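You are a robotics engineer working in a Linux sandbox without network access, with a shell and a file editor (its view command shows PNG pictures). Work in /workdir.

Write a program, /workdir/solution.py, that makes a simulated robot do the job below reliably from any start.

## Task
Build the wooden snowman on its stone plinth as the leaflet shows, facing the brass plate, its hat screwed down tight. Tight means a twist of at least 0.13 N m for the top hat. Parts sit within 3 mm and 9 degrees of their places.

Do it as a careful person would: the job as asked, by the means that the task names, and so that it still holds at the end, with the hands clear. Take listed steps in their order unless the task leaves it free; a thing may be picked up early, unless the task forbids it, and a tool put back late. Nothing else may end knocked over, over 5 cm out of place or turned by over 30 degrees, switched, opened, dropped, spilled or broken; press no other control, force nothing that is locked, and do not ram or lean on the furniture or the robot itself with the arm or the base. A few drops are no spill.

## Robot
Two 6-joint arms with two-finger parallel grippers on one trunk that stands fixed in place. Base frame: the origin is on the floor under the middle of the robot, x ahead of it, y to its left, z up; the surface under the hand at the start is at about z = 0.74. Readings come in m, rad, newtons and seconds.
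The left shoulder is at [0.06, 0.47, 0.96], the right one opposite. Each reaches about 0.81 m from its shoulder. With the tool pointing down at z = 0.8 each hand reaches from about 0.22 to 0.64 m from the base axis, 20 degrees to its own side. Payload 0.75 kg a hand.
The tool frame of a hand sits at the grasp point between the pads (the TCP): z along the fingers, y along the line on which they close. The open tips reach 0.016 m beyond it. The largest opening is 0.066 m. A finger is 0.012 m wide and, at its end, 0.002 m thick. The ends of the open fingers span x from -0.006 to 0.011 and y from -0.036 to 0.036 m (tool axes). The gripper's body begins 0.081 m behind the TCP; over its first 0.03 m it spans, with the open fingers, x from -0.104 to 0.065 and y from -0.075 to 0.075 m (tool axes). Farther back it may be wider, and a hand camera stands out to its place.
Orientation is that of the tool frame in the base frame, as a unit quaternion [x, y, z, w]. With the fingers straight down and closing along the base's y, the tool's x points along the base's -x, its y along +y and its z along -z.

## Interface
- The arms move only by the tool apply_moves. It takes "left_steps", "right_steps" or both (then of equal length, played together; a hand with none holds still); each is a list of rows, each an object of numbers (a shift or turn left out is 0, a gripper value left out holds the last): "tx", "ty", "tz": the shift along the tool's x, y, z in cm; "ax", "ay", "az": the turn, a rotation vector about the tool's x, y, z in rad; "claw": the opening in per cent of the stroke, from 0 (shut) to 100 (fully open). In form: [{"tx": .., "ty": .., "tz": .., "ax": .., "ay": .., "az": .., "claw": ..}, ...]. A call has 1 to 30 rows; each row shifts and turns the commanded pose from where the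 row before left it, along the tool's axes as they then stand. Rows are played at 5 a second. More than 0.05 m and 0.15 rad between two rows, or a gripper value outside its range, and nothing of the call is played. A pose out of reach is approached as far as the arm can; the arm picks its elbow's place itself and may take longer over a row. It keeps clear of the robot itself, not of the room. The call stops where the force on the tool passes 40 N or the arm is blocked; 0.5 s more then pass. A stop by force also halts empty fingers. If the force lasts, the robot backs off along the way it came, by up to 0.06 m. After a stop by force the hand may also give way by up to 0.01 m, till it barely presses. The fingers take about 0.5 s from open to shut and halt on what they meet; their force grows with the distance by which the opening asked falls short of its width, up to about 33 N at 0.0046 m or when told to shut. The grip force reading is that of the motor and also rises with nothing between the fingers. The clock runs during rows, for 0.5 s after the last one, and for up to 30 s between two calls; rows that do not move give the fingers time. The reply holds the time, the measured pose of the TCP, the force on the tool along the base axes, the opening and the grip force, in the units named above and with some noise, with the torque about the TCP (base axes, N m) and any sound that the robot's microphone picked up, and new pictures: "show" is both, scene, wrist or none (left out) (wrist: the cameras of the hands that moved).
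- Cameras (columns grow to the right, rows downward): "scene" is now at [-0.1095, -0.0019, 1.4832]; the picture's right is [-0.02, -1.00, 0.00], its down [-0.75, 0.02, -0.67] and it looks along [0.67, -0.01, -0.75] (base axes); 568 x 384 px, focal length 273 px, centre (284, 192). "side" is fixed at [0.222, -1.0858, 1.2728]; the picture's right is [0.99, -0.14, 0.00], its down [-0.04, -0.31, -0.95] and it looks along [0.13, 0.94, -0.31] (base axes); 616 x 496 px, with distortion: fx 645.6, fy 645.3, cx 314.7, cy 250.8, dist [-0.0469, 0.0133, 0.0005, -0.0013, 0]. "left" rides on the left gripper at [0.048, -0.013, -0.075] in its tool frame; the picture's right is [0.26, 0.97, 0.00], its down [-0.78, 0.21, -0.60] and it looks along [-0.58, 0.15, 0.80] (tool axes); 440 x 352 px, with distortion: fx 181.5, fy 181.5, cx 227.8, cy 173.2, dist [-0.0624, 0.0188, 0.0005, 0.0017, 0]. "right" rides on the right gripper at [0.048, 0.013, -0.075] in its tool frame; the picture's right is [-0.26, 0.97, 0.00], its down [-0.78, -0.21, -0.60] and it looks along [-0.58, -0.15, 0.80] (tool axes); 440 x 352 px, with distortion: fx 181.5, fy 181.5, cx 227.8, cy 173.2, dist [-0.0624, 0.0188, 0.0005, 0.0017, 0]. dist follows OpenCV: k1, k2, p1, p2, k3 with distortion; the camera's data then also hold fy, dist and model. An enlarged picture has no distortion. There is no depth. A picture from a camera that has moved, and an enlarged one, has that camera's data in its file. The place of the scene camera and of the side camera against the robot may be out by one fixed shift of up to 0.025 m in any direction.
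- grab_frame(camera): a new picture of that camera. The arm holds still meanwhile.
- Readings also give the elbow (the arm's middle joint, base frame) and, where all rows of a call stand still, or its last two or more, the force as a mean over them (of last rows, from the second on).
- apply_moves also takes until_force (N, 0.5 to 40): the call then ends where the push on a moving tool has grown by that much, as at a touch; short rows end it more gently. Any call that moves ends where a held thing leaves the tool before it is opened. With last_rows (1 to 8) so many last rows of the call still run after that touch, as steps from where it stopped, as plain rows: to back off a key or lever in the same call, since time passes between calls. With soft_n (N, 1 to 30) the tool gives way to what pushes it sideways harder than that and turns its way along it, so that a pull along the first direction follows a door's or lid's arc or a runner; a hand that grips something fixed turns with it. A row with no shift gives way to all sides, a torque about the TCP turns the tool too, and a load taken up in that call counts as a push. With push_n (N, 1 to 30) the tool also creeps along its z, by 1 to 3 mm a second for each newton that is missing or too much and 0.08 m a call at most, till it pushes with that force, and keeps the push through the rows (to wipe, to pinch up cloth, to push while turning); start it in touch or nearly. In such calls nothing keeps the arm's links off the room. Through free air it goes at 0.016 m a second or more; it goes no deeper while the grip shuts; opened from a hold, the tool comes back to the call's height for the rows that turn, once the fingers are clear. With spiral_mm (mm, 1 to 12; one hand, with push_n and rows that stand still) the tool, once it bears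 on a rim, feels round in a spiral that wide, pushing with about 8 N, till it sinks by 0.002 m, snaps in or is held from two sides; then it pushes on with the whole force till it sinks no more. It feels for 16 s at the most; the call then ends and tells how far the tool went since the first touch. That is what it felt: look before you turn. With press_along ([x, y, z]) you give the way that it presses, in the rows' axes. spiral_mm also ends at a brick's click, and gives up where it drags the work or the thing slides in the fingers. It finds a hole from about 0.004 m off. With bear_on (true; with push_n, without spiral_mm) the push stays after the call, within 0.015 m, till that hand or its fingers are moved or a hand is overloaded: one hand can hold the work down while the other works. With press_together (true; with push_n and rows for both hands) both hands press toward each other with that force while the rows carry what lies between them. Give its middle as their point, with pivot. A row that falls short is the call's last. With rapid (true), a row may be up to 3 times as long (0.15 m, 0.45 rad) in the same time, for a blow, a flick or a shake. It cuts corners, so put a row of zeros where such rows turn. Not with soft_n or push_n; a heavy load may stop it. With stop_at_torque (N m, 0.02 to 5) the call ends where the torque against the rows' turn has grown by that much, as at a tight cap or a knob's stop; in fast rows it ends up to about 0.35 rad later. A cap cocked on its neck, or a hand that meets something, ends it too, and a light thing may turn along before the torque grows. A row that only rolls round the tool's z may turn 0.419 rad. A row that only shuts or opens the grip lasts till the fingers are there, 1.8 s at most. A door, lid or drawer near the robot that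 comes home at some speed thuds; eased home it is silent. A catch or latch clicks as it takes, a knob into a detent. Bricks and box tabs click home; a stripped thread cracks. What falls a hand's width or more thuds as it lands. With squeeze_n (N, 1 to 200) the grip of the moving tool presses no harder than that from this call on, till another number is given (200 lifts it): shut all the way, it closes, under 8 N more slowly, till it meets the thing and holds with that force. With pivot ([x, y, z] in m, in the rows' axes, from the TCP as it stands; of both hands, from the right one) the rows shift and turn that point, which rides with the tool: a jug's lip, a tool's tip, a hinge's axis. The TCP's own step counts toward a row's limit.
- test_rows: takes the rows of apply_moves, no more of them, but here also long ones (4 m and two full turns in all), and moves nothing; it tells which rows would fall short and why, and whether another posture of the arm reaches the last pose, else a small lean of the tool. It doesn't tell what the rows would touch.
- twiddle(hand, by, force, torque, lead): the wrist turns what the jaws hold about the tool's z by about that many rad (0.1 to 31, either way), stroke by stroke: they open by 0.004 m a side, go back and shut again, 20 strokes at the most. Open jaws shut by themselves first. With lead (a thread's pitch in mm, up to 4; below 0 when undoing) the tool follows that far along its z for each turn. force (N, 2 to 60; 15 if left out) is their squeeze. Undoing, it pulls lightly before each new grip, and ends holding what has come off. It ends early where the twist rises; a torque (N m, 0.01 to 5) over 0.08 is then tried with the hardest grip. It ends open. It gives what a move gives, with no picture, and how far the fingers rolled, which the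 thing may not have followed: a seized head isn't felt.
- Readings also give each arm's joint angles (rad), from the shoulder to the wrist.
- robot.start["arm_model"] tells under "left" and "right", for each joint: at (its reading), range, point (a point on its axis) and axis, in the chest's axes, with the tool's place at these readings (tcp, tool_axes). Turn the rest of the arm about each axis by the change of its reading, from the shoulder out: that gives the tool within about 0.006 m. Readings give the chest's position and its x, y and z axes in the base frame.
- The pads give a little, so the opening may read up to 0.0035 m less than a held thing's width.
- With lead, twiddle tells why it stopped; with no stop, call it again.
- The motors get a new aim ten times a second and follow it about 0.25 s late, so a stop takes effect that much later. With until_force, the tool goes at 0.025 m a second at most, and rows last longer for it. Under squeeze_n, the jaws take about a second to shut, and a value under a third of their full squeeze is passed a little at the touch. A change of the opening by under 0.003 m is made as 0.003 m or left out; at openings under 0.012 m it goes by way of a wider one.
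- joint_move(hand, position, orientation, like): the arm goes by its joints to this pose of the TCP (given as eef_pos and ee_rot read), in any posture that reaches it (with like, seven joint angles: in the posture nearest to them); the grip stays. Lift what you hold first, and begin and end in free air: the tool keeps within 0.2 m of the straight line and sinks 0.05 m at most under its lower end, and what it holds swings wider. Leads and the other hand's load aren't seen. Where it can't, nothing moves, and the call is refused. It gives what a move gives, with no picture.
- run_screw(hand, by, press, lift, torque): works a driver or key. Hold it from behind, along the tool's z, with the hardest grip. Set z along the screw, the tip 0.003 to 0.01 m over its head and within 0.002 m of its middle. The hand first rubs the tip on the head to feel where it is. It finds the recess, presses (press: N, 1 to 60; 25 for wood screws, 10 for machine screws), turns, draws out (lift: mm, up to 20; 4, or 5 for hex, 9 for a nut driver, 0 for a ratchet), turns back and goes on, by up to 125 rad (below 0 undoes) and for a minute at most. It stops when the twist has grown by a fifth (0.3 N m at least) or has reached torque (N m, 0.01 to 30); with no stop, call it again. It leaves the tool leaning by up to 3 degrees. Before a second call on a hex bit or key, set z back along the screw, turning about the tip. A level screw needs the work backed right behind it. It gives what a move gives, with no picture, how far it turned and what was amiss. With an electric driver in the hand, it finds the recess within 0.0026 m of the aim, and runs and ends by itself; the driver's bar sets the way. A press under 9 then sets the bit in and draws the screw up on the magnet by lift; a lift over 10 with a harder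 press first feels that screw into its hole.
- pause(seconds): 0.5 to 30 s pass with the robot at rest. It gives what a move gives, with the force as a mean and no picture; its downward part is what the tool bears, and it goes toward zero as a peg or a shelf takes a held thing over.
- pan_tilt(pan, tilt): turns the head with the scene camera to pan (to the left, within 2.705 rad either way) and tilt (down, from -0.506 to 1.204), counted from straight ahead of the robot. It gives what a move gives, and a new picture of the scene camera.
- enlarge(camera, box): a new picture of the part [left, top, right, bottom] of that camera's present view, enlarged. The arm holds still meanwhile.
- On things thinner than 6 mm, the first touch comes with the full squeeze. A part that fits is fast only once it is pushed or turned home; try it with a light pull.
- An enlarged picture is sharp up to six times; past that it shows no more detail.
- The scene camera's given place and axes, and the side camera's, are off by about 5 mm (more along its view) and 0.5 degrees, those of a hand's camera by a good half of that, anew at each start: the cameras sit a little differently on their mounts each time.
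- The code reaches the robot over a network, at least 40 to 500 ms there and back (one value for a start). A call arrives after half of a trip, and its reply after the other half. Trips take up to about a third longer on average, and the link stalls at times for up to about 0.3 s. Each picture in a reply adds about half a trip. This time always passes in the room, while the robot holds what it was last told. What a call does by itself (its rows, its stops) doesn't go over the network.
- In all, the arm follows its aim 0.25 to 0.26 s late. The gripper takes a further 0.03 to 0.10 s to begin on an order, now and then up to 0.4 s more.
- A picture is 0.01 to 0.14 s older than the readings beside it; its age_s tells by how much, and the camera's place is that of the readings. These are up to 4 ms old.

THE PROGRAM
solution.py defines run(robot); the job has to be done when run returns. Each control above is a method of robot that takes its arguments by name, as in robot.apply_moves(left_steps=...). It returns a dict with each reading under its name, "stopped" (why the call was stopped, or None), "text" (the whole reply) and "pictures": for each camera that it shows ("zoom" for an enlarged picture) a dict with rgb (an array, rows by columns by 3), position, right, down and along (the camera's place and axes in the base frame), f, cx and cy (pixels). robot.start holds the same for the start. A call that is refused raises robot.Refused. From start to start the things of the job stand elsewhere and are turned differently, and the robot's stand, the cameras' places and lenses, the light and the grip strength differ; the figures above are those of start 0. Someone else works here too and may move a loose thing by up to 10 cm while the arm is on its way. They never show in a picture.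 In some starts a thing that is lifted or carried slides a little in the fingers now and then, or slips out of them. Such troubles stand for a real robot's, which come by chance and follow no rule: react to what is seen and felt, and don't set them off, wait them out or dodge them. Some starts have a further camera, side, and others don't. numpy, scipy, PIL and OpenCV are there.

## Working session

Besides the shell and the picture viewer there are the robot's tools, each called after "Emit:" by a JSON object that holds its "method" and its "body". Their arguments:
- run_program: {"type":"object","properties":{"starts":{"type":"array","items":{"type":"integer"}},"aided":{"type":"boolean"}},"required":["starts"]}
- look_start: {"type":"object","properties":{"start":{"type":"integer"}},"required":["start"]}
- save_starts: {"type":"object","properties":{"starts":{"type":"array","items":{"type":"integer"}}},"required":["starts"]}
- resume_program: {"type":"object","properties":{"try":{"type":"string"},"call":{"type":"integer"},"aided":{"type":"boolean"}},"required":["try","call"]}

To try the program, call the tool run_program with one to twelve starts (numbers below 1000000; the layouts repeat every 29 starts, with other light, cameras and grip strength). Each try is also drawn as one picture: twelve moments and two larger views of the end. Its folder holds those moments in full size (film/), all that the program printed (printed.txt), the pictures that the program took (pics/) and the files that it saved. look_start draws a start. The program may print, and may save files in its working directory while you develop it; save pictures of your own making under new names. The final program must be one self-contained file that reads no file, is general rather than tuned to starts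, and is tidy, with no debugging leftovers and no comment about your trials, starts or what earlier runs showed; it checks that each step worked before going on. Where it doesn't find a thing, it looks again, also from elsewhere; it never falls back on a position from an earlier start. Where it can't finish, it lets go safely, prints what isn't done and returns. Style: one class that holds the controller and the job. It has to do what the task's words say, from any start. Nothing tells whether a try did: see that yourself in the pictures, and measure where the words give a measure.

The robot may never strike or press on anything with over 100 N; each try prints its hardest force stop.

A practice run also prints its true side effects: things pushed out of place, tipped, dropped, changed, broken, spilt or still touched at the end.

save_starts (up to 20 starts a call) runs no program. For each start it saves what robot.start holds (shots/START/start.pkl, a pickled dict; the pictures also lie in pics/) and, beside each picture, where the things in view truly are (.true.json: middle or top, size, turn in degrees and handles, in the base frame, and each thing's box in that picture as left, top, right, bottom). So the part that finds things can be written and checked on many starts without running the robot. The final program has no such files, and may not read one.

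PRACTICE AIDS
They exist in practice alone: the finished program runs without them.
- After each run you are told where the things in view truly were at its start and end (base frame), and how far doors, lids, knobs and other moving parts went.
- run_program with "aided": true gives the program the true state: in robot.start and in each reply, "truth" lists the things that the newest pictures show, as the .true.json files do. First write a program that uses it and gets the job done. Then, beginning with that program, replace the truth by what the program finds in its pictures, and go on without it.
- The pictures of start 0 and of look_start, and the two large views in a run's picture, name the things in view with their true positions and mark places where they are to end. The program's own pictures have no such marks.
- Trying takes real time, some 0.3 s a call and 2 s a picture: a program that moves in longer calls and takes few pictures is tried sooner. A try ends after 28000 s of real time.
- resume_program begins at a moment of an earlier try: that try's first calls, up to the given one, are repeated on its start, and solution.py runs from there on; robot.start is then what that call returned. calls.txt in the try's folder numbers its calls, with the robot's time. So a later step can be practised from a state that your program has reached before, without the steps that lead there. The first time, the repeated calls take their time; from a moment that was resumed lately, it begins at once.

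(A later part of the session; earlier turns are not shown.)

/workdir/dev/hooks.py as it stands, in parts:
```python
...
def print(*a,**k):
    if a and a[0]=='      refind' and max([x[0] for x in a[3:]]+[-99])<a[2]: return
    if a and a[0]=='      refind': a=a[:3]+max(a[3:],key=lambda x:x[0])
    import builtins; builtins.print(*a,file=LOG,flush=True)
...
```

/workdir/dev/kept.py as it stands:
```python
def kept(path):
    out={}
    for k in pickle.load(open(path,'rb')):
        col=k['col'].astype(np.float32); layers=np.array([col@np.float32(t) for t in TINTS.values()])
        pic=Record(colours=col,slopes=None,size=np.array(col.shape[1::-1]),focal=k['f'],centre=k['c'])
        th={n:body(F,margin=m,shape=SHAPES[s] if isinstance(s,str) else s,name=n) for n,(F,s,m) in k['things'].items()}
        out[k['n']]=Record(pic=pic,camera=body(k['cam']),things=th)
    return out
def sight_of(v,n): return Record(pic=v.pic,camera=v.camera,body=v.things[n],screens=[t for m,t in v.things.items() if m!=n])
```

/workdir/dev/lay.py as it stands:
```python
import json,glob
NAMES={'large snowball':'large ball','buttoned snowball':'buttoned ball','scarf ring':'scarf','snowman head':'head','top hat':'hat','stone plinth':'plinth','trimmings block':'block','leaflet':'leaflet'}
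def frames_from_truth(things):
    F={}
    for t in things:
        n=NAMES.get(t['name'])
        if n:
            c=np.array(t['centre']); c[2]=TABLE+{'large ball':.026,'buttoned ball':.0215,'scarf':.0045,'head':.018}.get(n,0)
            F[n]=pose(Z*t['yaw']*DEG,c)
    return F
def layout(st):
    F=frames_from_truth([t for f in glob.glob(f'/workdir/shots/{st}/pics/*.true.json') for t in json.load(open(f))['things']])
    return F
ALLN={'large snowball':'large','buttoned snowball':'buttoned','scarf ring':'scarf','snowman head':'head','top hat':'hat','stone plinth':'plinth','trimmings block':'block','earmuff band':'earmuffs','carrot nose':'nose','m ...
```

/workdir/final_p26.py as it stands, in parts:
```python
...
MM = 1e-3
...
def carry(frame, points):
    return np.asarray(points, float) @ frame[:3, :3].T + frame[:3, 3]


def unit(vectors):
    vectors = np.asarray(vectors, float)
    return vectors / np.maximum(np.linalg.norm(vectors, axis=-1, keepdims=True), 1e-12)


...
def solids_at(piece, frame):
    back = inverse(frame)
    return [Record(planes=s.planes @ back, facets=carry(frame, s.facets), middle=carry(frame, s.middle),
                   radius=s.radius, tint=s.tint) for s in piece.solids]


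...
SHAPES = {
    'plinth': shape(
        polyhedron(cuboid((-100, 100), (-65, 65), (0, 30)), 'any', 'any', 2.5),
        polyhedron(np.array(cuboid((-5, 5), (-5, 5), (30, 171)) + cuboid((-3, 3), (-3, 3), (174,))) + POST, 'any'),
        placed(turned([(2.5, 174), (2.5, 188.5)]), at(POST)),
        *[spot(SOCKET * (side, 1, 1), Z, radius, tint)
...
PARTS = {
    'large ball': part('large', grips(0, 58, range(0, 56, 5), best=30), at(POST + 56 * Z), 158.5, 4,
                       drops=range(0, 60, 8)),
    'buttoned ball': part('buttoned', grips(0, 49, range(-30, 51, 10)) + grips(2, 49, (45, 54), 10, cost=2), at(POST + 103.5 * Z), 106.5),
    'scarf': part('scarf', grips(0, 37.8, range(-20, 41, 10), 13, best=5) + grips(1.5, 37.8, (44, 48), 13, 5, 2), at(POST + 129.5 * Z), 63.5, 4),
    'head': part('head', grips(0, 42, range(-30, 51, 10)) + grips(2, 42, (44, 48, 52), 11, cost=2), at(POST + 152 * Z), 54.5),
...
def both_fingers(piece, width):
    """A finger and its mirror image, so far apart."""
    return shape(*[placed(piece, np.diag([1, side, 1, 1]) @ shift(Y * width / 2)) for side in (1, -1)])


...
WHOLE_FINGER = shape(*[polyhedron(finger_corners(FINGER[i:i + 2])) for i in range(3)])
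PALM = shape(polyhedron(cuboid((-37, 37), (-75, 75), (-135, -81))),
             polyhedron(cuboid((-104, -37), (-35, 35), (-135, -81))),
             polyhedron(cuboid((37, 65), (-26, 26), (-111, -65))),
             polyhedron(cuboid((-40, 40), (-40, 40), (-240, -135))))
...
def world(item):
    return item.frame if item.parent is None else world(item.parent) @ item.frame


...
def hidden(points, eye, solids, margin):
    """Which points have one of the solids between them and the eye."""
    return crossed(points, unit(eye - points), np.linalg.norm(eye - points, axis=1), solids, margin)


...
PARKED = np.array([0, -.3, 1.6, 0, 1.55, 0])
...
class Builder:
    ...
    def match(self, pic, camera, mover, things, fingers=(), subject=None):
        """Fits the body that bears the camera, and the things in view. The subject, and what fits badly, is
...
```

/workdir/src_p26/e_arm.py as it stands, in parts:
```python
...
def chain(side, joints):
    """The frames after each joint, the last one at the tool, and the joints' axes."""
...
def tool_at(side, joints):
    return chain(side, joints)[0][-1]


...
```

View /workdir/m.png

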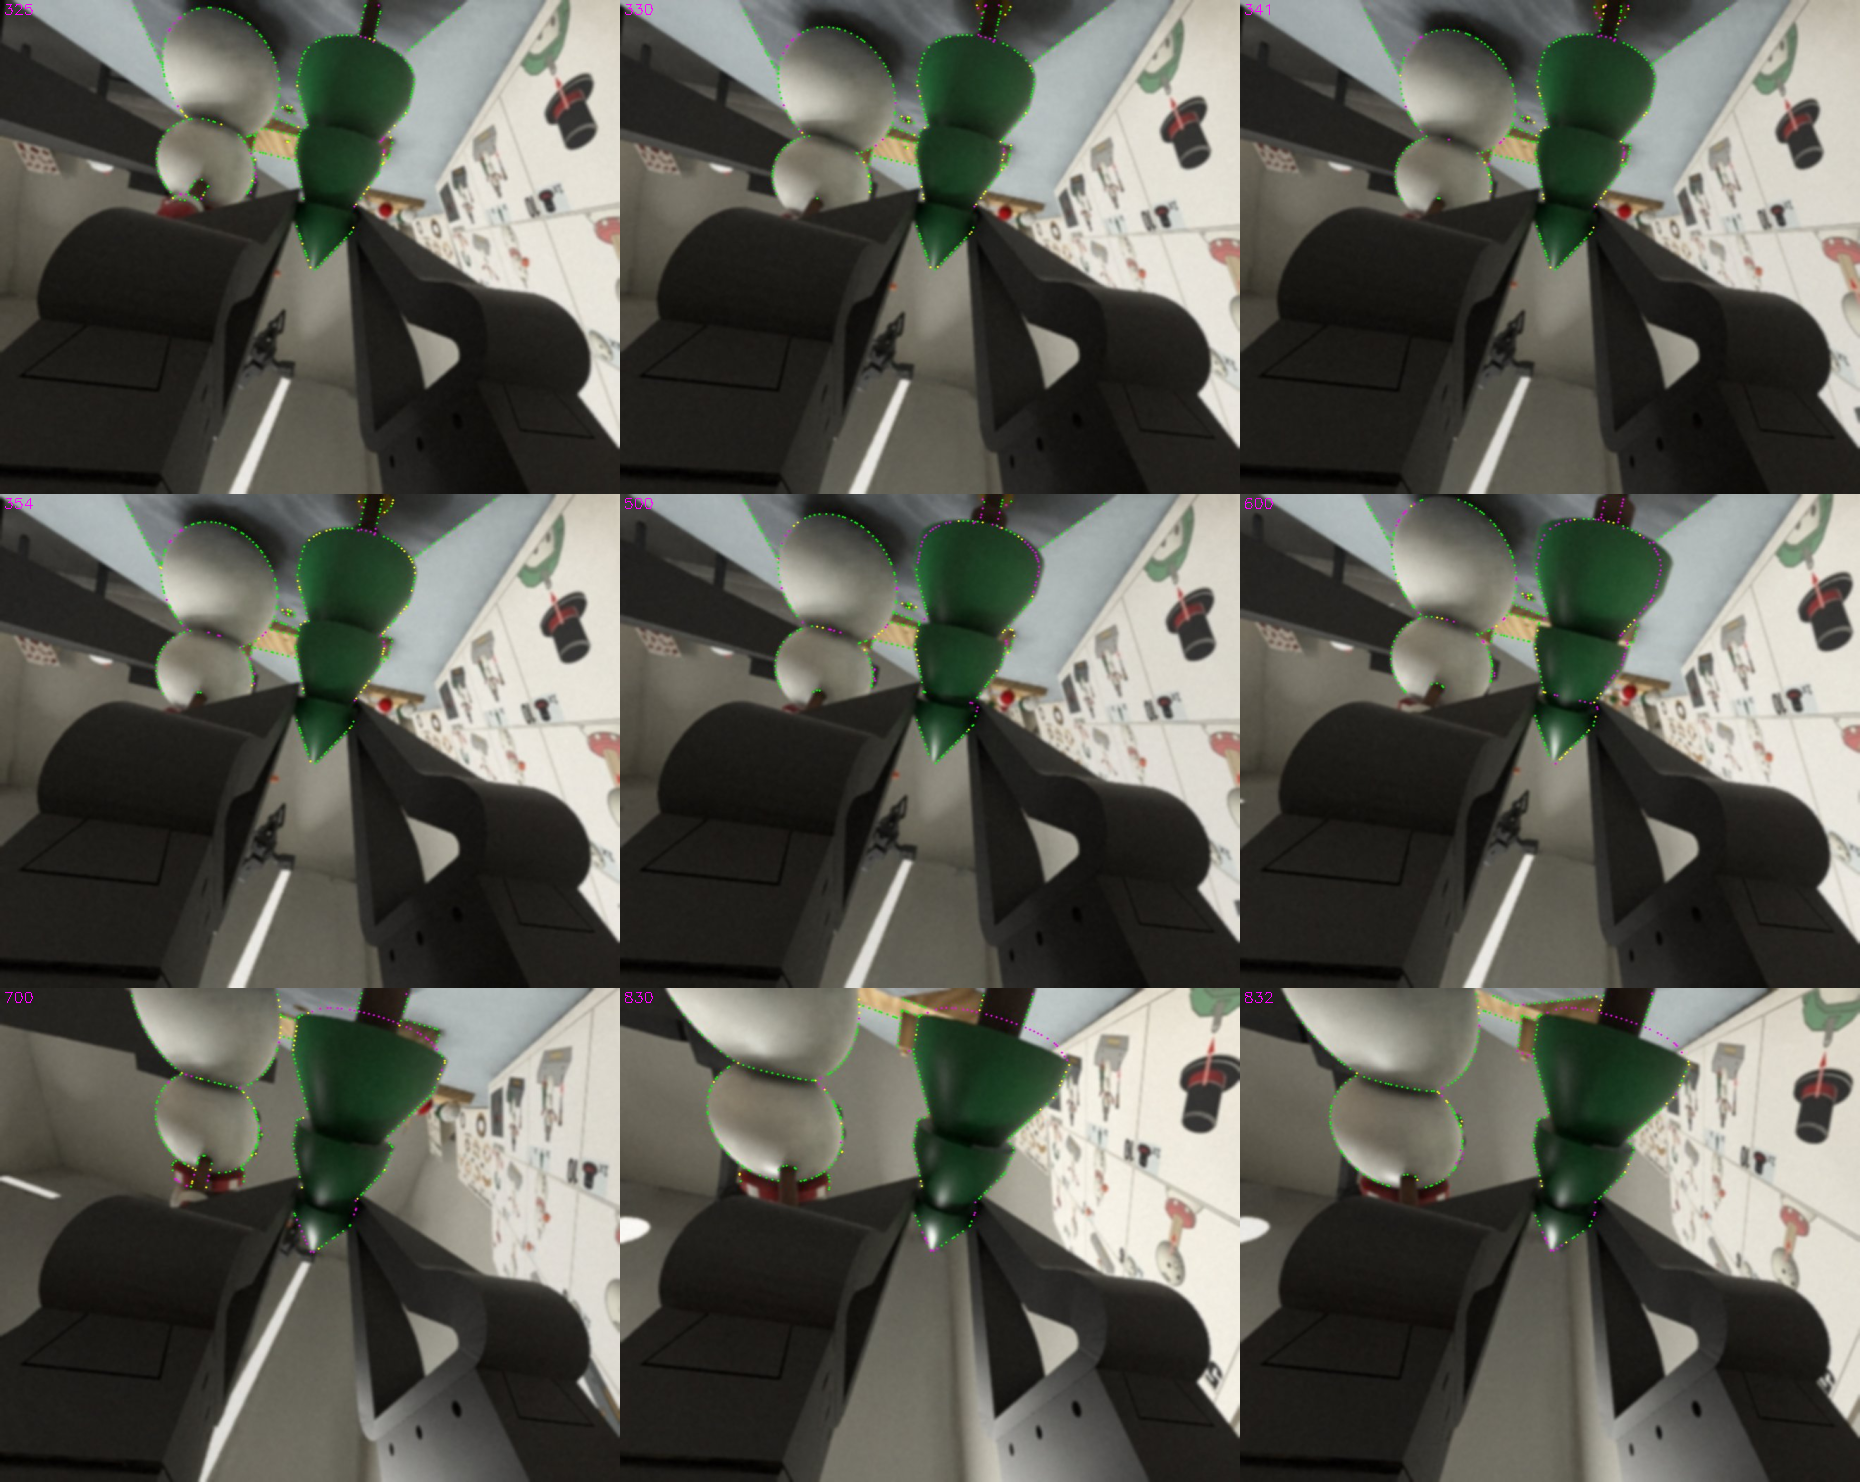

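```bash
cd /workdir && cat src/d_fit.py
```

```text
# ---------------------------------------------------------------- laying shapes over pictures

def lens_picture(rgb, focal, centre, told):
    """An undistorted picture with its lens, and its tints' slopes for the edge search."""
    colours = cv2.GaussianBlur(np.asarray(rgb, np.float32), (0, 0), .8)
    layers = np.array([colours @ np.float32(tint) for tint in TINTS.values()])
    return Record(colours=colours, slopes=np.stack(np.gradient(layers, axis=(2, 1)), axis=-1),
                  size=np.array(colours.shape[1::-1]), focal=focal, centre=centre, told=told)


def picture(raw):
    axes = Rotation.from_matrix(np.array([raw['right'], raw['down'], raw['along']]).T).as_matrix()
    return lens_picture(raw['rgb'], raw['f'], np.array([raw['cx'], raw['cy']]) - .5, pose(axes, raw['position']))


def shrunk(pic, factor):
    small = cv2.resize(pic.colours, None, fx=1 / factor, fy=1 / factor, interpolation=cv2.INTER_AREA)
    return lens_picture(small, pic.focal / factor, (pic.centre + .5) / factor - .5, pic.told)


def blanked(pic, camera, solids):
    """A picture without the edges that lie on some solids."""
    mask = np.ones(pic.size[::-1], np.float32)
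    for item in solids:
        corners = carry(inverse(camera), item.facets.reshape(-1, 3))
        if corners[:, 2].min() > .02:
            cv2.fillConvexPoly(mask, cv2.convexHull(np.int32(pixels(pic, corners))), 0)
    return Record(**{**vars(pic), 'slopes': pic.slopes * cv2.erode(mask, np.ones((3, 3)))[..., None]})


def pixels(pic, points):
    """Where points given in the camera's axes lie in the picture."""
    return pic.centre + pic.focal * points[..., :2] / np.maximum(points[..., 2:], 1e-4)


def doubt(turn=0.0, slide=0.0):
    """The covariance of a pose from its deviations about and along its own axes, in degrees and mm."""
    return np.diag(np.r_[np.ones(3) * turn * DEG, np.ones(3) * slide * MM] ** 2)


def loosen(item, spread):
    """Lets the next fit move a body from where it is by about this spread."""
    sizes, axes = np.linalg.eigh(spread)
    keep = sizes > 1e-14
    item.spread, item.modes, item.amounts = spread, axes[:, keep] * np.sqrt(sizes[keep]), np.zeros(keep.sum())
    return item


def about(frame, spread):
    """A spread about a frame that is given in a body's axes, as a spread of the body's own pose."""
    turn = frame[:3, :3]
    lever = np.block([[turn, 0 * turn], [np.cross(frame[:3, 3], turn.T).T, turn]])
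    return lever @ spread @ lever.T


def body(frame, spread=doubt(), parent=None, margin=.4 * MM, **more):
    """A pose to be fitted; with a parent, it rides on that body. Edges within its margin don't count."""
    return loosen(Record(frame=frame.copy(), parent=parent, margin=margin, lost=False, amiss=False, trust=1, **more), spread)


def world(item):
    return item.frame if item.parent is None else world(item.parent) @ item.frame


def lineage(item):
    return [] if item is None else [item] + lineage(item.parent)


def crossed(points, rays, lengths, solids, margin):
    """Which of the rays from some points cross one of the solids, grown by the margin."""
    result = np.zeros(len(points), bool)
    for item in solids:
        offsets = item.middle - points
        near = np.flatnonzero((offsets ** 2).sum(1) - (offsets * rays).sum(1) ** 2 < (item.radius + margin) ** 2)
        if len(near):
            height = points[near] @ item.planes[:, :3].T + item.planes[:, 3] - margin
            rate = rays[near] @ item.planes[:, :3].T
            reach = -height / np.where(np.abs(rate) < 1e-9, 1e-9, rate)
            enter = np.where(rate < 0, reach, 0).max(1)
            leave = np.where(rate >= 0, reach, np.inf).min(1)
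            result[near] |= (leave > np.maximum(enter, 2 * MM)) & (enter < lengths[near])
    return result


def hidden(points, eye, solids, margin):
    """Which points have one of the solids between them and the eye."""
    return crossed(points, unit(eye - points), np.linalg.norm(eye - points, axis=1), solids, margin)


def outline(sight, spacing=4):
    """The visible edge samples of a sighted shape: points, pixels, outward normals and tints."""
    camera, frame = world(sight.camera), world(sight.body)
    edges, eye = sight.body.shape.edges, carry(inverse(frame), camera[:3, 3])
    rays = unit(eye - edges[:, :3])
    first, second = (edges[:, 3:6] * rays).sum(1), (edges[:, 6:9] * rays).sum(1)
    keep = np.choose(edges[:, 9].astype(int), [first * second < 0, np.minimum(first, second) > .15, first > .25])
    edges, first, second = edges[keep], first[keep, None], second[keep, None]
    relative = inverse(camera) @ frame
    normals = ((edges[:, 6:9] * first - edges[:, 3:6] * second) * np.sign(first)) @ relative[:3, :3].T
    points = carry(relative, edges[:, :3])
    places = pixels(sight.pic, points)
    inside = np.flatnonzero((points[:, 2] > .01) & (places > 3).all(1) & (places < sight.pic.size - 4).all(1))
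    cells = (places[inside] // spacing) @ (1, 1000) + edges[inside, 10] * 1e6
    keep = inside[np.unique(cells, return_index=True)[1]]
    own = sight.body.shape.solids
    keep = keep[~hidden(edges[keep, :3], eye, own, -.3 * MM)]
    for tint in {item.tint for item in own} & {'dark', 'red', 'green'}:
        rims = keep[(edges[keep, 9] == RIM) & (edges[keep, 10] == TINT_NAMES.index(tint))]
        alike = [item for item in own if item.tint == tint]
        keep = np.setdiff1d(keep, rims[crossed(edges[rims, :3], unit(edges[rims, :3] - eye), np.ones(len(rims)), alike, 0)])
    for other in sight.screens:
        to_other = inverse(world(other)) @ frame
        keep = keep[~hidden(carry(to_other, edges[keep, :3]), carry(to_other, eye), other.shape.solids, other.margin)]
    return Record(points=edges[keep, :3], places=places[keep], normals=unit(normals[keep, :2]),
                  tints=edges[keep, 10].astype(int))


def agreement(pic, line, places):
    """How well an outline lies on edges of its tints, for many trials of its pixel places (samples x 2 x trials)."""
    scores, weights = np.zeros(places.shape[2], np.float32), np.where(line.tints == 0, .5, 1)
    for tint in np.unique(line.tints):
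        rows = line.tints == tint
        slope = cv2.remap(pic.slopes[tint], places[rows, 0], places[rows, 1], cv2.INTER_LINEAR, borderMode=cv2.BORDER_REPLICATE)
        slope = -(slope @ np.float32(line.normals[rows, :, None]))[..., 0]
        slope = np.maximum(slope, 0) if tint else np.abs(slope)
        scores += weights[rows][0] * (slope / (slope + 6)).sum(0)
    return scores / weights.sum()


def nearest_edges(pic, line, reach):
    """For each sample, the offset along its normal to the likeliest edge, and that edge's weight."""
    steps = np.arange(-reach - 2, reach + 3)
    along = line.normals[:, ::-1] * (1, -1)
    profile = 0
    for aside in (-1.3, 0, 1.3):
        places = np.float32((line.places + aside * along)[:, None] + steps[:, None] * line.normals[:, None])
        profile = profile + cv2.remap(pic.colours, places, None, cv2.INTER_LINEAR, borderMode=cv2.BORDER_REPLICATE) / 3
    change, tints = (profile[:, :-2] - profile[:, 2:]) / 2, np.array(list(TINTS.values()))[line.tints]
    slope = np.where(line.tints[:, None] == 0, np.sqrt((change ** 2).mean(-1)), (change * tints[:, None]).sum(-1))
    before, here, after = slope[:, :-2], slope[:, 1:-1], slope[:, 2:]
    weight = np.where((here > before) & (here >= after) & (here > 1.5), here / (np.abs(here) + 5), 0)
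    best = (weight * np.exp(-(steps[2:-2] / (reach + 1)) ** 2)).argmax(1)
    before, here, after, weight = (a[np.arange(len(best)), best] for a in (before, here, after, weight))
    return steps[2:-2][best] + .5 * (after - before) / np.maximum(2 * here - before - after, 1e-6), weight


def blur(sight, line):
    """By how many pixels the samples may miss their edges, as the shapes are not exact."""
    depth = carry(inverse(world(sight.camera)) @ world(sight.body), line.points)[:, 2]
    return np.hypot(1, sight.pic.focal * .15 * MM / depth)


def pixel_rates(sight, line, bodies):
    """How the samples move in the picture with each mode of the bodies: samples x 2 x modes."""
    camera = world(sight.camera)
    points = carry(world(sight.body), line.points)
    seen = carry(inverse(camera), points)
    lens = (camera[:3, :2].T - (seen[:, :2] / seen[:, 2:])[..., None] * camera[:3, 2]) * sight.pic.focal / seen[:, 2:, None]
    columns = []
    for item in bodies:
        sign = sum(item is b for b in lineage(sight.body)) - sum(item is b for b in lineage(sight.camera))
        frame = world(item)
        turns, slides = (frame[:3, :3] @ item.modes[:3]).T, (frame[:3, :3] @ item.modes[3:]).T
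        columns.append(sign * (np.cross(turns, (points - frame[:3, 3])[:, None]) + slides))
    return lens @ np.concatenate(columns, axis=1).transpose(0, 2, 1)


def nudge(bodies, amounts):
    for item in bodies:
        own, amounts = np.split(amounts, [len(item.amounts)])
        item.amounts = item.amounts + own
        item.frame = moved(item.frame, item.modes @ own)


def guesses(sights, bodies, trials, count=1):
    """Tries a grid of the deviations that move the outlines in one picture most, and gives the best few."""
    lines = [outline(sight) for sight in sights]
    total = sum(len(line.points) for line in lines)
    if total < 12:
        return []
    every = 1 + total // 200
    rates = np.vstack([pixel_rates(sight, line, bodies) for sight, line in zip(sights, lines)])[::every]
    line = Record(**{name: np.concatenate([getattr(one, name) for one in lines])[::every] for name in vars(lines[0])})
    _, sizes, modes = np.linalg.svd(rates.reshape(-1, rates.shape[2]) / np.sqrt(len(rates)), full_matrices=False)
    sizes, modes, pitch = 2.7 * sizes[:3], modes[:3], 1.5
    while np.prod(2 * (sizes // pitch) + 1) > trials:
        pitch *= 1.1
    steps = np.stack(np.meshgrid(*[np.arange(-(size // pitch), size // pitch + 1) for size in sizes]), -1).reshape(-1, len(sizes))
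    grid = (steps * pitch * 2.7 / np.maximum(sizes, 1e-9)) @ modes
    pic = sights[0].pic
    if pitch > 2.2:
        soft = [cv2.GaussianBlur(layer, (0, 0), pitch / 2.5) * np.sqrt(pitch / 2) for layer in pic.slopes]
        pic = Record(slopes=np.array(soft), size=pic.size)
    score = agreement(pic, line, np.float32(line.places[:, :, None]) + np.float32(rates) @ np.float32(grid.T))
    score, best = score - .004 * (grid ** 2).sum(1), []
    while len(best) < count and score.max() > -1:
        best.append(grid[score.argmax()])
        score[np.abs(steps - steps[score.argmax()]).max(1) < 3] = -1
    return best


def search(sights, bodies, trials=6000):
    for amounts in guesses(sights, bodies, trials):
        nudge(bodies, amounts)


def refine(sights, bodies, reaches=(6, 4, 2, 2)):
    """Fits the bodies to the edges of all sights; notes each sight's support and each body's spread.

    Each outline may also be a little too wide or too narrow as a whole; most so where a strong colour bleeds."""
    count = sum(len(item.amounts) for item in bodies)
    for reach in reaches:
        rates, offsets, weights = [np.zeros((0, count + len(sights)))], [[]], [[]]
        for sight, own in zip(sights, np.eye(len(sights))):
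            line = outline(sight)
            sight.count, sight.support = len(line.points), 0.0
            if sight.count:
                offset, weight = nearest_edges(sight.pic, line, reach)
                noise, bleeds = blur(sight, line), np.isin(np.take(TINT_NAMES, line.tints), ('red', 'green'))
                sight.support = np.mean((weight > .3) & (offset > -1.2 * noise) & (offset < 1.2 * noise + bleeds))
                across = (line.normals[:, None] @ pixel_rates(sight, line, bodies))[:, 0] / noise[:, None]
                rates.append(np.hstack([across, np.outer(.25 + .4 * bleeds, own)]))
                offsets.append(offset / noise)
                weights.append(weight * sight.body.trust)
        rates, offsets, weights = np.vstack(rates), np.concatenate(offsets), np.concatenate(weights)
        amounts = np.concatenate([item.amounts for item in bodies] + [np.zeros(len(sights))])
        step = np.zeros(len(amounts))
        for scale in np.geomspace(reach, max(.5, reach / 5), 5):
            trust = weights / (1 + ((offsets - rates @ step) / scale) ** 2) ** 2
            information = rates.T @ (rates * trust[:, None]) + np.eye(len(amounts))
            step = np.linalg.solve(information, rates.T @ (trust * offsets) - amounts)
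        nudge(bodies, step)
    spread, start = np.linalg.inv(information), 0
    for item in bodies:
        end = start + len(item.amounts)
        item.spread, start = item.modes @ spread[start:end, start:end] @ item.modes.T, end


def merit(sight):
    """The samples of an outline that lie on an edge, less those that don't."""
    line = outline(sight, 2)
    if not len(line.points):
        return 0.0
    offset, weight = nearest_edges(sight.pic, line, 2)
    return (weight / (1 + (offset / blur(sight, line)) ** 2) - .25).sum()


def refind(sight, sights, fingers):
    """Seeks a body anew as far as it can sway, and takes a new pose if that fits it and its riders clearly better.
    As a slide along its axis shifts few of its edges, those slides are all tried, too."""
    item = sight.body
    group = [other for other in sights if any(link is item for link in lineage(other.body))]
    lead = 2 + .03 * sight.count + 10 * (item.kind in ('plinth', 'block', 'large'))
    best = (sum(map(merit, group)) + lead, dict(vars(item)))
    start, wide, bare = item.frame, item.spread + item.sway, Record(**{**vars(sight), 'screens': fingers})
    notes = [round(best[0], 1)]  #D
    loosen(item, wide)
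    for frame in [moved(start, item.modes @ amounts) for amounts in guesses([bare], [item], 15000, 3)] + [None]:
        item.frame = slid(sight, best[1]['frame'], 3.5 * np.sqrt(wide[5, 5])) if frame is None else frame
        loosen(item, wide)
        item.amounts = np.linalg.lstsq(item.modes, twist(start, item.frame), rcond=None)[0]
        refine([bare], [item], (4, 2))
        refine([sight], [item], (2,))
        best = max(best, (sum(map(merit, group)), dict(vars(item), anchor=item.frame)), key=lambda option: option[0])
        notes.append((round(sum(map(merit, group)), 1), twist(start, item.frame)[[0, 1, 3, 4, 5]] / [DEG, DEG, MM, MM, MM], frame is None))  #D
    print('      refind', item.name, *notes)  #D
    vars(item).update(best[1])


def fittest(sight, frames, bonus=0.0):
    merits = []
    for sight.body.frame in frames:
        merits.append(merit(sight))
    return frames[np.argmax(np.add(merits, bonus))]


def slid(sight, frame, reach):
    return fittest(sight, [frame @ shift(Z * step) for step in np.linspace(-reach, reach, 1 + int(2 * reach / MM))])


def turn_to_fit(sight, period, trust=0.0):
    """Gives a body the best of its turns about its axis; those a period apart look alike.
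    Its present turn counts as so many good samples."""
    turns = np.arange(-period / 2, period / 2, 5 * DEG)
    sight.body.frame = fittest(sight, [sight.body.frame @ pose(Z * turn) for turn in turns],
                               trust * np.exp(-(turns / (15 * DEG)) ** 2))
    refine([sight], [loosen(sight.body, doubt(3 * Z, .3 * (X + Y)))], (3, 2))


def overhang(pic, frame):
    """How far beyond its tip the colour of a long stick reaches along its axis, for the stick's frame in the
    camera's axes; None if its end isn't plain to see."""
    heights = np.arange(20, -24, -.1) * MM
    places = pixels(pic, carry(frame, Z * heights[:, None]))
    colours = cv2.remap(pic.colours, np.float32(places[None]), None, cv2.INTER_LINEAR, borderMode=cv2.BORDER_REPLICATE)[0]
    shades = np.sqrt(colours + 5)
    change = np.linalg.norm(shades - np.median(shades[:60], axis=0), axis=1)
    first = np.argmax(change > 2.2)
    if first < 60 or not ((places[first] > 2) & (places[first] < pic.size - 3)).all():
        return None
    middle = np.argmax(change > change[first:first + 12].max() / 2)
    slope = unit(frame[:3, 3]) @ -frame[:3, 2]
    return -heights[middle] - (2.2 * slope / np.sqrt(1 - slope ** 2)) * MM


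def scan(pic, camera, item, rests, spots, count):
    """The likeliest poses of a body that rests in one of some ways at one of many spots."""
    to_camera, sight = inverse(world(camera)), Record(pic=pic, camera=camera, body=item, screens=[])
    scores, cells = np.zeros((len(rests), len(spots))), (spots[:, :2] // .2) @ (1, 100)
    for cell in np.unique(cells):
        inside = np.flatnonzero(cells == cell)
        middle = spots[inside].mean(0)
        offsets = np.float32((spots[inside] - middle) @ to_camera[:3, :3].T)
        for row, rest in enumerate(rests):
            item.frame = shift(middle) @ rest
            line = outline(sight, 2)
            if len(line.points) > 8:
                line = Record(**{name: values[::1 + len(values) // 70] for name, values in vars(line).items()})
                points = np.float32(carry(to_camera @ item.frame, line.points))
                scores[row, inside] = agreement(pic, line, np.float32(pixels(pic, points[:, None] + offsets)).swapaxes(1, 2))
    frames = []
    while len(frames) < count and scores.max() > 0:
        row, spot = np.unravel_index(scores.argmax(), scores.shape)
        frames.append(shift(spots[spot]) @ rests[row])
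        alike = np.linalg.norm(rests[:, :3, :3] - rests[row, :3, :3], axis=(1, 2)) < .8
        scores[np.ix_(alike, np.linalg.norm(spots - spots[spot], axis=1) < 15 * MM)] = 0
    return frames
```

```bash
cd /workdir && sed -n '/^def grips/,$p' src/c_parts.py | head -120; cat dev/ed.py dev/replay.py res.sh
```

```text
def grips(height, width, leans, depth=8, best=15, cost=0.0, spins=range(ROUND), aside=0):
    """Ways to pinch a part's axis at a height, `depth` beyond the TCP, from each side of it.

    A lean tips the tool from along the axis (0) so that its camera looks at the part's lower end."""
    barred = np.where(np.isin(range(ROUND), spins), 0, np.inf)
    return [Record(tools=SPINS @ at((aside, 0, height), -lean * Y) @ at((3, 0, depth), 180 * Y), width=width * MM,
                   lean=lean, point=Z * height * MM, costs=barred + cost + ((lean - best) / 35) ** 2) for lean in leans]


def staggered(holds):
    """The steeply leaning grips among some, from the sides between the usual ones."""
    return [Record(**{**vars(hold), 'tools': pose(Z * turn * DEG) @ hold.tools})
            for hold in holds if hold.lean >= 40 for turn in (5, 10)]


def part(kind, holds, seat, entry, turns=1, home=None, peg=0, host='plinth', drops=(0,)):
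    """A part's grips, its seat on the plinth and how far it runs in there, how many turns about its axis
    look alike, a trimming's home on the block, its peg's length, and from how high it may be let go."""
    return Record(kind=kind, grips=holds, seat=seat, entry=entry * MM, turns=turns, home=home, peg=peg * MM,
                  host=host, drops=np.multiply(drops, MM), snug=peg > 0 or kind == 'hat')


def hole(mouth, depth, host='block'):
    return Record(mouth=mouth, depth=depth * MM, host=host)


def arm_part(side):
    seat = at(POST + 103.5 * Z + 11.5 * bearing(90 * side, ARM_RISE), side * (90 - ARM_RISE) * Y)
    return part('arm', grips(52, 14, range(-10, 71, 10), best=25) + grips(52, 14, (50, 70, 90), 12, 60, 4),
                seat, 13, 1, hole(at((35 * side, -25, 24)), 12), 37, 'buttoned ball')


PARTS = {
    'large ball': part('large', grips(0, 58, range(0, 56, 5), best=30), at(POST + 56 * Z), 158.5, 4,
                       drops=range(0, 60, 8)),
    'buttoned ball': part('buttoned', grips(0, 49, range(-30, 51, 10)) + grips(2, 49, (45, 54), 10, cost=2), at(POST + 103.5 * Z), 106.5),
    'scarf': part('scarf', grips(0, 37.8, range(-20, 41, 10), 13, best=5) + grips(1.5, 37.8, (44, 48), 13, 5, 2), at(POST + 129.5 * Z), 63.5, 4),
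    'head': part('head', grips(0, 42, range(-30, 51, 10)) + grips(2, 42, (44, 48, 52), 11, cost=2), at(POST + 152 * Z), 54.5),
    'nose': part('nose', grips(20, 12.4, range(-10, 101, 10), 9, best=30) + grips(20, 12.4, (60, 80), 12, 60, 4),
                 at(POST + 152 * Z + 10.8 * bearing(0, NOSE_RISE), (90 - NOSE_RISE) * X), 10, ROUND,
                 hole(at((-35, -92.3, 47.8), 90 * X), 9), 10, 'head'),
    'left arm': arm_part(1),
    'right arm': arm_part(-1),
    'earmuffs': part('earmuffs', grips(-17, 57, range(-20, 61, 10), 9, spins=(6, 18))
                     + grips(-1, 20, range(-10, 61, 10), 11, 30, 1, (0, 12), -18)
                     + grips(-17, 22, range(20, 81, 10), 10, 40, 1.5, (0, 12), -25.5),
                     at(POST + 170 * Z), 18.5, 2, hole(at((0, 26, 61)), 5)),
    'hat': part('hat', grips(20, 30.5, range(-30, 41, 5), 6, best=0, aside=-1) + grips(27, 31.5, (44, 48, 52, 56, 70, 85), 11, 0, 1),
                at(POST + 174 * Z), 14.5, ROUND, drops=(4.5,)),
    'tree': part('tree', grips(77.5, 23.2, range(-10, 81, 10), best=35) + grips(54, 32.4, range(-10, 81, 10), best=35),
                 at(SOCKET - 15 * Z), 15, ROUND, hole(at((35, 80, 24)), 15), 15, drops=(2,)),
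    'broom': part('broom', grips(50, 5.8, range(40, 101, 10), 9, best=55) + grips(50, 5.8, (60, 80), 12, 60, 4)
                  + grips(90.8, 13, (20, 30, 40), best=35, cost=2) + grips(90.8, 13, range(50, 101, 10), best=50, cost=7)
                  + grips(90.8, 13, range(-90, -49, 10), best=-70, cost=7),
                  at(SOCKET * (-1, 1, 1) - 18 * Z), 18, ROUND, hole(at((-35, 80, 24)), 18), 84, drops=(2,)),
}
UPRIGHT_HOLES = [PARTS[name].home for name in ('left arm', 'right arm', 'tree', 'broom')] + [
    hole(at(SOCKET * (side, 1, 1)), 18, 'plinth') for side in (1, -1)]
STANDS = {'plinth': 2, 'block': 0, 'leaflet': 0, 'large': 26, 'buttoned': 21.5, 'head': 18, 'scarf': 4.5, 'hat': 0}
LIES = {'nose': [(92.4, 0)], 'arm': [(85, 0), (85, 180)], 'broom': [(86.2, 0)], 'tree': [(100.9, 0)],
        'hat': [(108.3, 0)], 'earmuffs': [(93, 90), (93, -90)]}


def standing(kind, x, y, turn=0.0):
    """The pose of a thing that stands upright on the table."""
    return pose(Z * turn, (x, y, TABLE + STANDS[kind] * MM))


def lying(thing, tilt, roll):
    """The pose of a part that lies on the table with its middle over the origin, tilted and rolled by some degrees."""
    frame = pose(Y * tilt * DEG) @ pose(Z * roll * DEG)
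    points = carry(frame, thing.skin)
    return shift((*-points.mean(0)[:2], TABLE - points[:, 2].min())) @ frame


# ---------------------------------------------------------------- the hand

PINCH = np.array([3, 0, 8]) * MM
FINGER = [(16, -.8, 8.9, 0, 2), (-25, -15.1, 17.6, 3.8, 18.5), (-50, -25, 29, 6, 27), (-81, -25, 22, 6, 27)]


def finger_corners(levels):
    return [(x, y, z) for z, back, front, inner, outer in levels for x in (back, front) for y in (inner, outer)]


def both_fingers(piece, width):
    """A finger and its mirror image, so far apart."""
    return shape(*[placed(piece, np.diag([1, side, 1, 1]) @ shift(Y * width / 2)) for side in (1, -1)])


FINGER_TIP = polyhedron(finger_corners(FINGER[:2]), 'dark', spacing=.5)
FINGER_TIP.edges = FINGER_TIP.edges[FINGER_TIP.edges[:, 2] > -23 * MM]
WHOLE_FINGER = shape(*[polyhedron(finger_corners(FINGER[i:i + 2])) for i in range(3)])
PALM = shape(polyhedron(cuboid((-37, 37), (-75, 75), (-135, -81))),
             polyhedron(cuboid((-104, -37), (-35, 35), (-135, -81))),
             polyhedron(cuboid((37, 65), (-26, 26), (-111, -65))),
             polyhedron(cuboid((-40, 40), (-40, 40), (-240, -135))))
FINGER_SKIN, PALM_SKIN = skin(WHOLE_FINGER, 5 * MM), skin(PALM, 15 * MM)
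def sub(f,a,b,n=1):
    f=f if '/' in f else __import__('glob').glob(f'/workdir/src/{f}*.py')[0]
    s=open(f).read(); assert s.count(a)>=1,(f,a); open(f,'w').write(s.replace(a,b) if n==0 else s.replace(a,b,n))
def cut(f,a,b,new):
    "replace from marker a up to (not including) marker b"
    f=f if '/' in f else __import__('glob').glob(f'/workdir/src/{f}*.py')[0]
    s=open(f).read(); i=s.index(a); j=len(s) if b is None else s.index(b,i+1); open(f,'w').write(s[:i]+new+s[j:])
import json,pickle,os,time,sys
from PIL import Image
np.set_printoptions(precision=2, suppress=True, linewidth=200)
exec(open('/workdir/dev/hooks.py').read().split('LOG=')[0])
class Off(Builder):
    def show(s,sights):
        s.last=sights
        if s.loud: print('     ',' '.join(f"{getattr(x.body,'name','fing').replace(' ','')[:6]}:{x.count}/{x.support:.2f}" for x in sights if getattr(x,'count',0)>8))
    loud=False
    def snap(s,arm,focus=None): return s.pic
def offline(run,state,start):
    b=Off.__new__(Off); vars(b).update(pickle.load(open(glob.glob(f'/workdir/runs/{run}/state_{state}.pkl')[0],'rb'))); b.run=run; b.chance=np.random.default_rng(0); b.failures=0
    st=pickle.load(open(f'/workdir/shots/{start}/start.pkl','rb'))
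    for n,t in b.things.items(): t.shape=SHAPES[t.kind]; t.skin=skin(t.shape,6*MM); t.stirred=False; t.grips=n in PARTS and PARTS[n].grips
    for a in b.arms:
        a.lens=picture(st['pictures'][a.name]); a.nominal=inverse(tool_at(a.side,read_joints(st,a.name)))@a.lens.told
    return b
def feed(b,arm,n,width=None):
    E=[int(l.split()[0]) for l in open(f'/workdir/runs/{b.run}/calls.txt') if l.split()[3]=='enlarge']
    f=sorted(glob.glob(f'/workdir/runs/{b.run}/pics/*_zoom.json'),key=lambda x:int(os.path.basename(x).split('_')[0]))[E.index(n)-len(E)]; raw=json.load(open(f)); raw['rgb']=np.array(Image.open(f[:-4]+'png').convert('RGB'))
    b.pic=picture(raw); j=joints_for(arm.side,b.pic.told@inverse(arm.nominal))
    arm.spread=arm.spread+np.linalg.norm(j-arm.joints)*np.diag(np.r_[[.004]*6,[.001]*3]**2); arm.joints=j; arm.hand.frame=b.true_tool(arm,j)
    if width: arm.width=width
    return b.pic
def moment(run,call):
    "state just before the look at this call, with its picture"
    class U(pickle.Unpickler):
        def persistent_load(u,i): return None
    d=U(open(f'/workdir/runs/{run}/st/{call}.pkl','rb')).load(); b=Off.__new__(Off); vars(b).update(d); b.run=run
    for n,t in b.things.items(): t.shape=SHAPES[t.kind]; t.skin=skin(t.shape,6*MM)
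    arm=[a for a in b.arms if a.name==d['arm']][0]; b.pic=zoom_pic(run,call)
    return b,arm
def zoom_pic(run,n):
    E=[int(l.split()[0]) for l in open(f'/workdir/runs/{run}/calls.txt') if l.split()[3]=='enlarge']
    f=sorted(glob.glob(f'/workdir/runs/{run}/pics/*_zoom.json'),key=lambda x:int(os.path.basename(x).split('_')[0]))[E.index(n)-len(E)]; raw=json.load(open(f)); raw['rgb']=np.array(Image.open(f[:-4]+'png').convert('RGB'))
    return picture(raw)
#!/bin/bash
# res.sh run state [extra code]: build a solution that goes on from a saved state
cd /workdir; f=$(ls runs/$1/state_$2.pkl)
cat > dev/res.py <<EOT
def run(robot):
    b=revive(robot,'/workdir/$f'); b.prepare=lambda: True
    if '$2'.startswith('trouble'): b.recover()
    $3
    try: b.work()
    except Exception: print(traceback.format_exc())
    b.dump('end'); print('END',b.robot.n)
EOT
./mk.sh res
```

```bash
cd /workdir && cat > /tmp/pk.py <<'E'
import glob,re,collections
T=collections.defaultdict(list)
for d in sorted(glob.glob('runs/04[6-9]_start*')+glob.glob('runs/050_start*')):
    cur=None
    for l in open(d+'/log.txt'):
        if l.startswith('PLAN'):
            m=re.match(r'PLAN (.*?) ([\d.e-]+) (left|right) ([\d.e-]+) ([\d.]+)',l)
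            cur=[m[1].replace('left ','').replace('right ',''),round(float(m[4]),-1),round(float(m[5])*1e3),None,0,d[5:]]
        elif l.startswith('PLACE') and cur:
            if cur[3] is None: cur[3]='goal' if l.split()[1]=='0' else 'stop'; T[cur[0]].append(cur)
        elif l.startswith('MEND') and cur: cur[4]+=1
for k,v in T.items():
    print(k,len(v),'with misses',sum(c[4]>0 for c in v))
    if k in('nose','arm','tree','broom'):
        G=collections.defaultdict(list)
        for c in v: G[(c[2],c[1],c[3])].append(c[4])
        for g in sorted(G): print('   ',g,G[g])
    else: print('   ',[(c[1],c[4],c[5]) for c in v if c[4]])
E
python3 /tmp/pk.py; cat load.py | head
```

```text
hat 30 with misses 1
    [(10.0, 1, '050_start101')]
broom 39 with misses 15
    (6, 40.0, 'goal') [3, 0, 0, 1]
    (6, 40.0, 'stop') [0, 0]
    (6, 50.0, 'goal') [1, 0, 15, 3, 2, 1, 0, 0, 1, 0, 0, 0, 0, 0, 0, 0]
    (6, 50.0, 'stop') [0, 1, 0]
    (6, 60.0, 'goal') [12, 0, 1, 0, 0, 12]
    (6, 60.0, 'stop') [0]
    (6, 70.0, 'goal') [1, 1, 0, 1]
    (13, 30.0, 'stop') [0, 0]
    (13, 40.0, 'goal') [0]
tree 34 with misses 7
    (23, 10.0, 'goal') [0]
    (23, 30.0, 'goal') [1, 0, 0, 0, 1, 0, 0, 0, 0]
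    (23, 30.0, 'stop') [0, 0, 1]
    (23, 40.0, 'goal') [5, 0, 0, 0, 0, 0, 8, 1, 0, 0]
    (23, 40.0, 'stop') [0, 0]
    (23, 50.0, 'goal') [0, 0, 0, 0, 0]
    (23, 60.0, 'goal') [73]
    (32, 40.0, 'goal') [0, 0, 0]
large ball 33 with misses 5
    [(60.0, 1, '049_start62'), (50.0, 3, '049_start73'), (50.0, 3, '049_start73'), (50.0, 2, '049_start73'), (50.0, 1, '050_start98')]
buttoned ball 33 with misses 4
    [(40.0, 1, '049_start71'), (30.0, 3, '050_start101'), (40.0, 1, '050_start103'), (30.0, 2, '050_start98')]
scarf 33 with misses 5
    [(10.0, 1, '049_start65'), (30.0, 1, '049_start71'), (20.0, 1, '050_start104'), (20.0, 1, '050_start98'), (0.0, 3, '050_start99')]
head 33 with misses 7
    [(10.0, 1, '048_start39'), (30.0, 1, '048_start46'), (40.0, 1, '049_start62'), (30.0, 2, '049_start66'), (50.0, 1, '049_start73'), (20.0, 1, '050_start94'), (30.0, 1, '050_start98')]
nose 31 with misses 6
    (12, 70.0, 'goal') [0]
    (12, 80.0, 'goal') [0, 0, 0, 0, 0, 0, 0, 8, 0, 0, 0, 0, 0, 9]
    (12, 90.0, 'goal') [0, 0, 3, 0, 3, 0, 0, 0, 0, 3, 0, 1, 0, 0, 0]
    (12, 100.0, 'goal') [0]
arm 73 with misses 13
    (14, 10.0, 'goal') [0]
    (14, 20.0, 'goal') [0, 0, 0, 0, 0, 0, 0, 0, 0, 1, 0, 0, 0, 0, 0]
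    (14, 20.0, 'stop') [0, 0]
    (14, 30.0, 'goal') [0, 0, 0, 0, 0, 0, 0, 0, 0, 0, 0, 0, 0, 0, 1, 0, 0, 0, 0, 0, 1, 0, 0, 0]
    (14, 30.0, 'stop') [0, 0, 0, 0, 62, 0, 1, 12, 5, 0, 0, 1]
    (14, 40.0, 'goal') [1, 0, 1, 0, 0]
    (14, 50.0, 'goal') [0, 1]
    (14, 60.0, 'goal') [0, 1, 0, 0, 0, 0, 0, 1, 0]
    (14, 70.0, 'goal') [0, 0, 0]
earmuffs 28 with misses 4
    [(30.0, 1, '048_start45'), (20.0, 1, '049_start66'), (40.0, 1, '049_start73'), (50.0, 1, '050_start94')]
import glob
exec(compile(''.join(open(f).read() for f in sorted(glob.glob('/workdir/src/*.py'))),'src','exec'))
for f in ('/workdir/dev/tools.py','/workdir/dev/lay.py','/workdir/dev/kept.py'): exec(compile(open(f).read(),f,'exec'))
Builder.show=lambda s,x:None; Builder.dump=lambda s,x:None
import traceback
```

```bash
cd /workdir && cat src/e_arm.py | sed -n 1,60p; cat > /tmp/vis.py <<'E'
exec(open('/workdir/load.py').read()); exec(open('/workdir/dev/replay.py').read())
import re
class U(pickle.Unpickler):
    def persistent_load(u,i): return None
rows=[]
for d in sorted(glob.glob('runs/04[89]_start*')+glob.glob('runs/050_start*')):
    L=open(d+'/log.txt').read().split('\n'); want=False; call=None
    for l in L:
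        if l.startswith('PLACE'): want=True
        m=re.match(r'  \[\d+ c(\d+)\]',l)
        if m: call=int(m[1])
        if l.startswith('steer') and want:
            want=False
            s=U(open(f'{d}/st/{call}.pkl','rb')).load(); arm=[a for a in s['arms'] if a.name==s['arm']][0]
            if not arm.held or not PARTS[arm.held.name].peg: continue
            other=[a for a in s['arms'] if a is not arm][0]
            sol=[x for t in s['things'].values() if not t.lost and t is not arm.held for x in solids_at(SHAPES[t.kind],world(t))]
            sol+=solids_at(both_fingers(WHOLE_FINGER,arm.width),arm.hand.frame)+solids_at(PALM,arm.hand.frame)
            own=solids_at(SHAPES[arm.held.kind],world(arm.held))
            fr=chain(arm.side,arm.joints)[0]
            pts=carry(world(arm.held),np.array([Z*2*MM,Z*7*MM]))
            ray0=unit(world(arm.camera)[:3,3]-pts[0]); out=[]
            for eye in (world(s['head'])[:3,3],world(other.camera)[:3,3]):
                r=unit(eye-pts); p=pts+r*5*MM
                hid=hidden(p,eye,sol+own,1*MM)
                seg=np.linspace(p[0],eye,60); links=np.vstack([np.linspace(fr[1,:3,3],fr[2,:3,3],20),np.linspace(fr[2,:3,3],fr[3,:3,3],20)])
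                arm_h=np.linalg.norm(seg[:,None]-links,axis=2).min()<.04
                # sensitivity to a level shift along the hand camera's ray
                ax=world(arm.held)[:3,2]; lev=unit(ray0-ax*(ray0@ax))
                out+=[int(not hid.any() and not arm_h),np.degrees(np.arccos(abs(r[0]@ray0))),np.linalg.norm(eye-pts[0])]
            rows.append((arm.held.kind,*out))
for k in ('nose','arm','tree','broom'):
    R=np.array([r[1:] for r in rows if r[0]==k]); a=(R[:,0]>0)&(R[:,1]>25); b=(R[:,3]>0)&(R[:,4]>25)
    print(k,len(R),'head',a.mean().round(2),'other',b.mean().round(2),'either',(a|b).mean().round(2),'dist',R[:,2].mean().round(2),R[:,5].mean().round(2),'ang',np.median(R[:,1]).round(),np.median(R[:,4]).round())
print(tool_at(1,PARKED))
E
python3 /tmp/vis.py
```

```text
# ---------------------------------------------------------------- the arms

SIDES = {'left': 1, 'right': -1}
LIMITS = np.array([(-3.05, 3.05), (-1.81, 1.22), (.04, 3.1), (-3.05, 3.05), (.1, 2.19), (-3.05, 3.05)])
MARGINS = np.array([.1, .04, .1, .15, .15, .15])
UPPER_ARM, FOREARM, HAND = np.array([.05955, 0, .3]), .3, .19974
TRUNK = [solid(cuboid((-300, 185), (-600, 600), (0, 850))), solid(cuboid((-300, 0), (-300, 300), (0, 1600))),
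         solid(cuboid((-40, 150), (380, 560), (0, 1000))), solid(cuboid((-40, 150), (-560, -380), (0, 1000)))]


def shoulder(side):
    return np.array([.06, .47 * side, .96])


def within(joints, margin=0.0):
    return ((joints > LIMITS[:, 0] + margin) & (joints < LIMITS[:, 1] - margin)).all(-1)


def chain(side, joints):
    """The frames after each joint, the last one at the tool, and the joints' axes."""
    axes = np.array([-side * Z, Y, Y, -side * X, Y, -side * X])
    links = [shoulder(side), 0 * X, UPPER_ARM, FOREARM * X, 0 * X, 0 * X]
    frames = [np.eye(4)]
    for link, axis, angle in zip(links, axes, joints - np.array([0, 0, np.pi / 2, 0, 0, 0])):
        frames.append(frames[-1] @ pose(axis * angle, link))
    frames = np.array(frames[1:] + [frames[-1] @ pose(Y * np.pi / 2, HAND * X)])
    return frames, np.einsum('nij,nj->ni', frames[:6, :3, :3], axes)


def tool_at(side, joints):
    return chain(side, joints)[0][-1]


def joint_rates(side, joints, frame):
    """The twist of a frame that rides on the hand for each joint's turn: 6 x joints."""
    frames, axes = chain(side, joints)
    return np.hstack([axes @ frame[:3, :3], np.cross(axes, frame[:3, 3] - frames[:6, :3, 3]) @ frame[:3, :3]]).T


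def joints_for(side, tools):
    """The joints for one or many tool poses, elbow up and wrist bent; nan where out of reach."""
    wrist = tools[..., :3, 3] - HAND * tools[..., :3, 2] - shoulder(side)
    out, up, upper = np.hypot(wrist[..., 0], wrist[..., 1]), wrist[..., 2], np.linalg.norm(UPPER_ARM)
    waist, span = np.arctan2(wrist[..., 1], wrist[..., 0]), np.hypot(out, up)
    with np.errstate(invalid='ignore'):
        rise = np.arctan2(up, out) + np.arccos((upper ** 2 + span ** 2 - FOREARM ** 2) / (2 * upper * span))
    lean = np.arctan2(UPPER_ARM[2], UPPER_ARM[0]) - rise
    dip = np.arctan2(upper * np.sin(rise) - up, out - upper * np.cos(rise))
    across = np.stack([-np.sin(waist), np.cos(waist), 0 * waist], -1)
    ahead = np.stack([np.cos(waist) * np.cos(dip), np.sin(waist) * np.cos(dip), -np.sin(dip)], -1)
    seen = np.stack([ahead, across, np.cross(ahead, across)], -2) @ tools[..., :3, :3]
    return np.stack([-side * waist, lean, dip + np.pi / 2 - lean,
                     -side * np.arctan2(seen[..., 1, 2], -seen[..., 2, 2]),
                     np.arccos(np.clip(seen[..., 0, 2], -1, 1)),
                     -side * np.arctan2(seen[..., 0, 1], -seen[..., 0, 0])], -1)


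def sticking(side, joints):
nose 33 head 0.06 other 0.45 either 0.45 dist 0.77 0.54 ang 63.0 52.0
arm 80 head 0.56 other 0.46 either 0.95 dist 0.83 0.63 ang 51.0 59.0
tree 39 head 0.0 other 0.41 either 0.41 dist 0.88 0.66 ang 25.0 61.0
broom 39 head 0.44 other 0.77 either 0.87 dist 0.87 0.67 ang 62.0 71.0
[[-0.96  0.    0.29  0.37]
 [ 0.    1.    0.    0.47]
 [-0.29  0.   -0.96  1.15]
 [ 0.    0.    0.    1.  ]]
```

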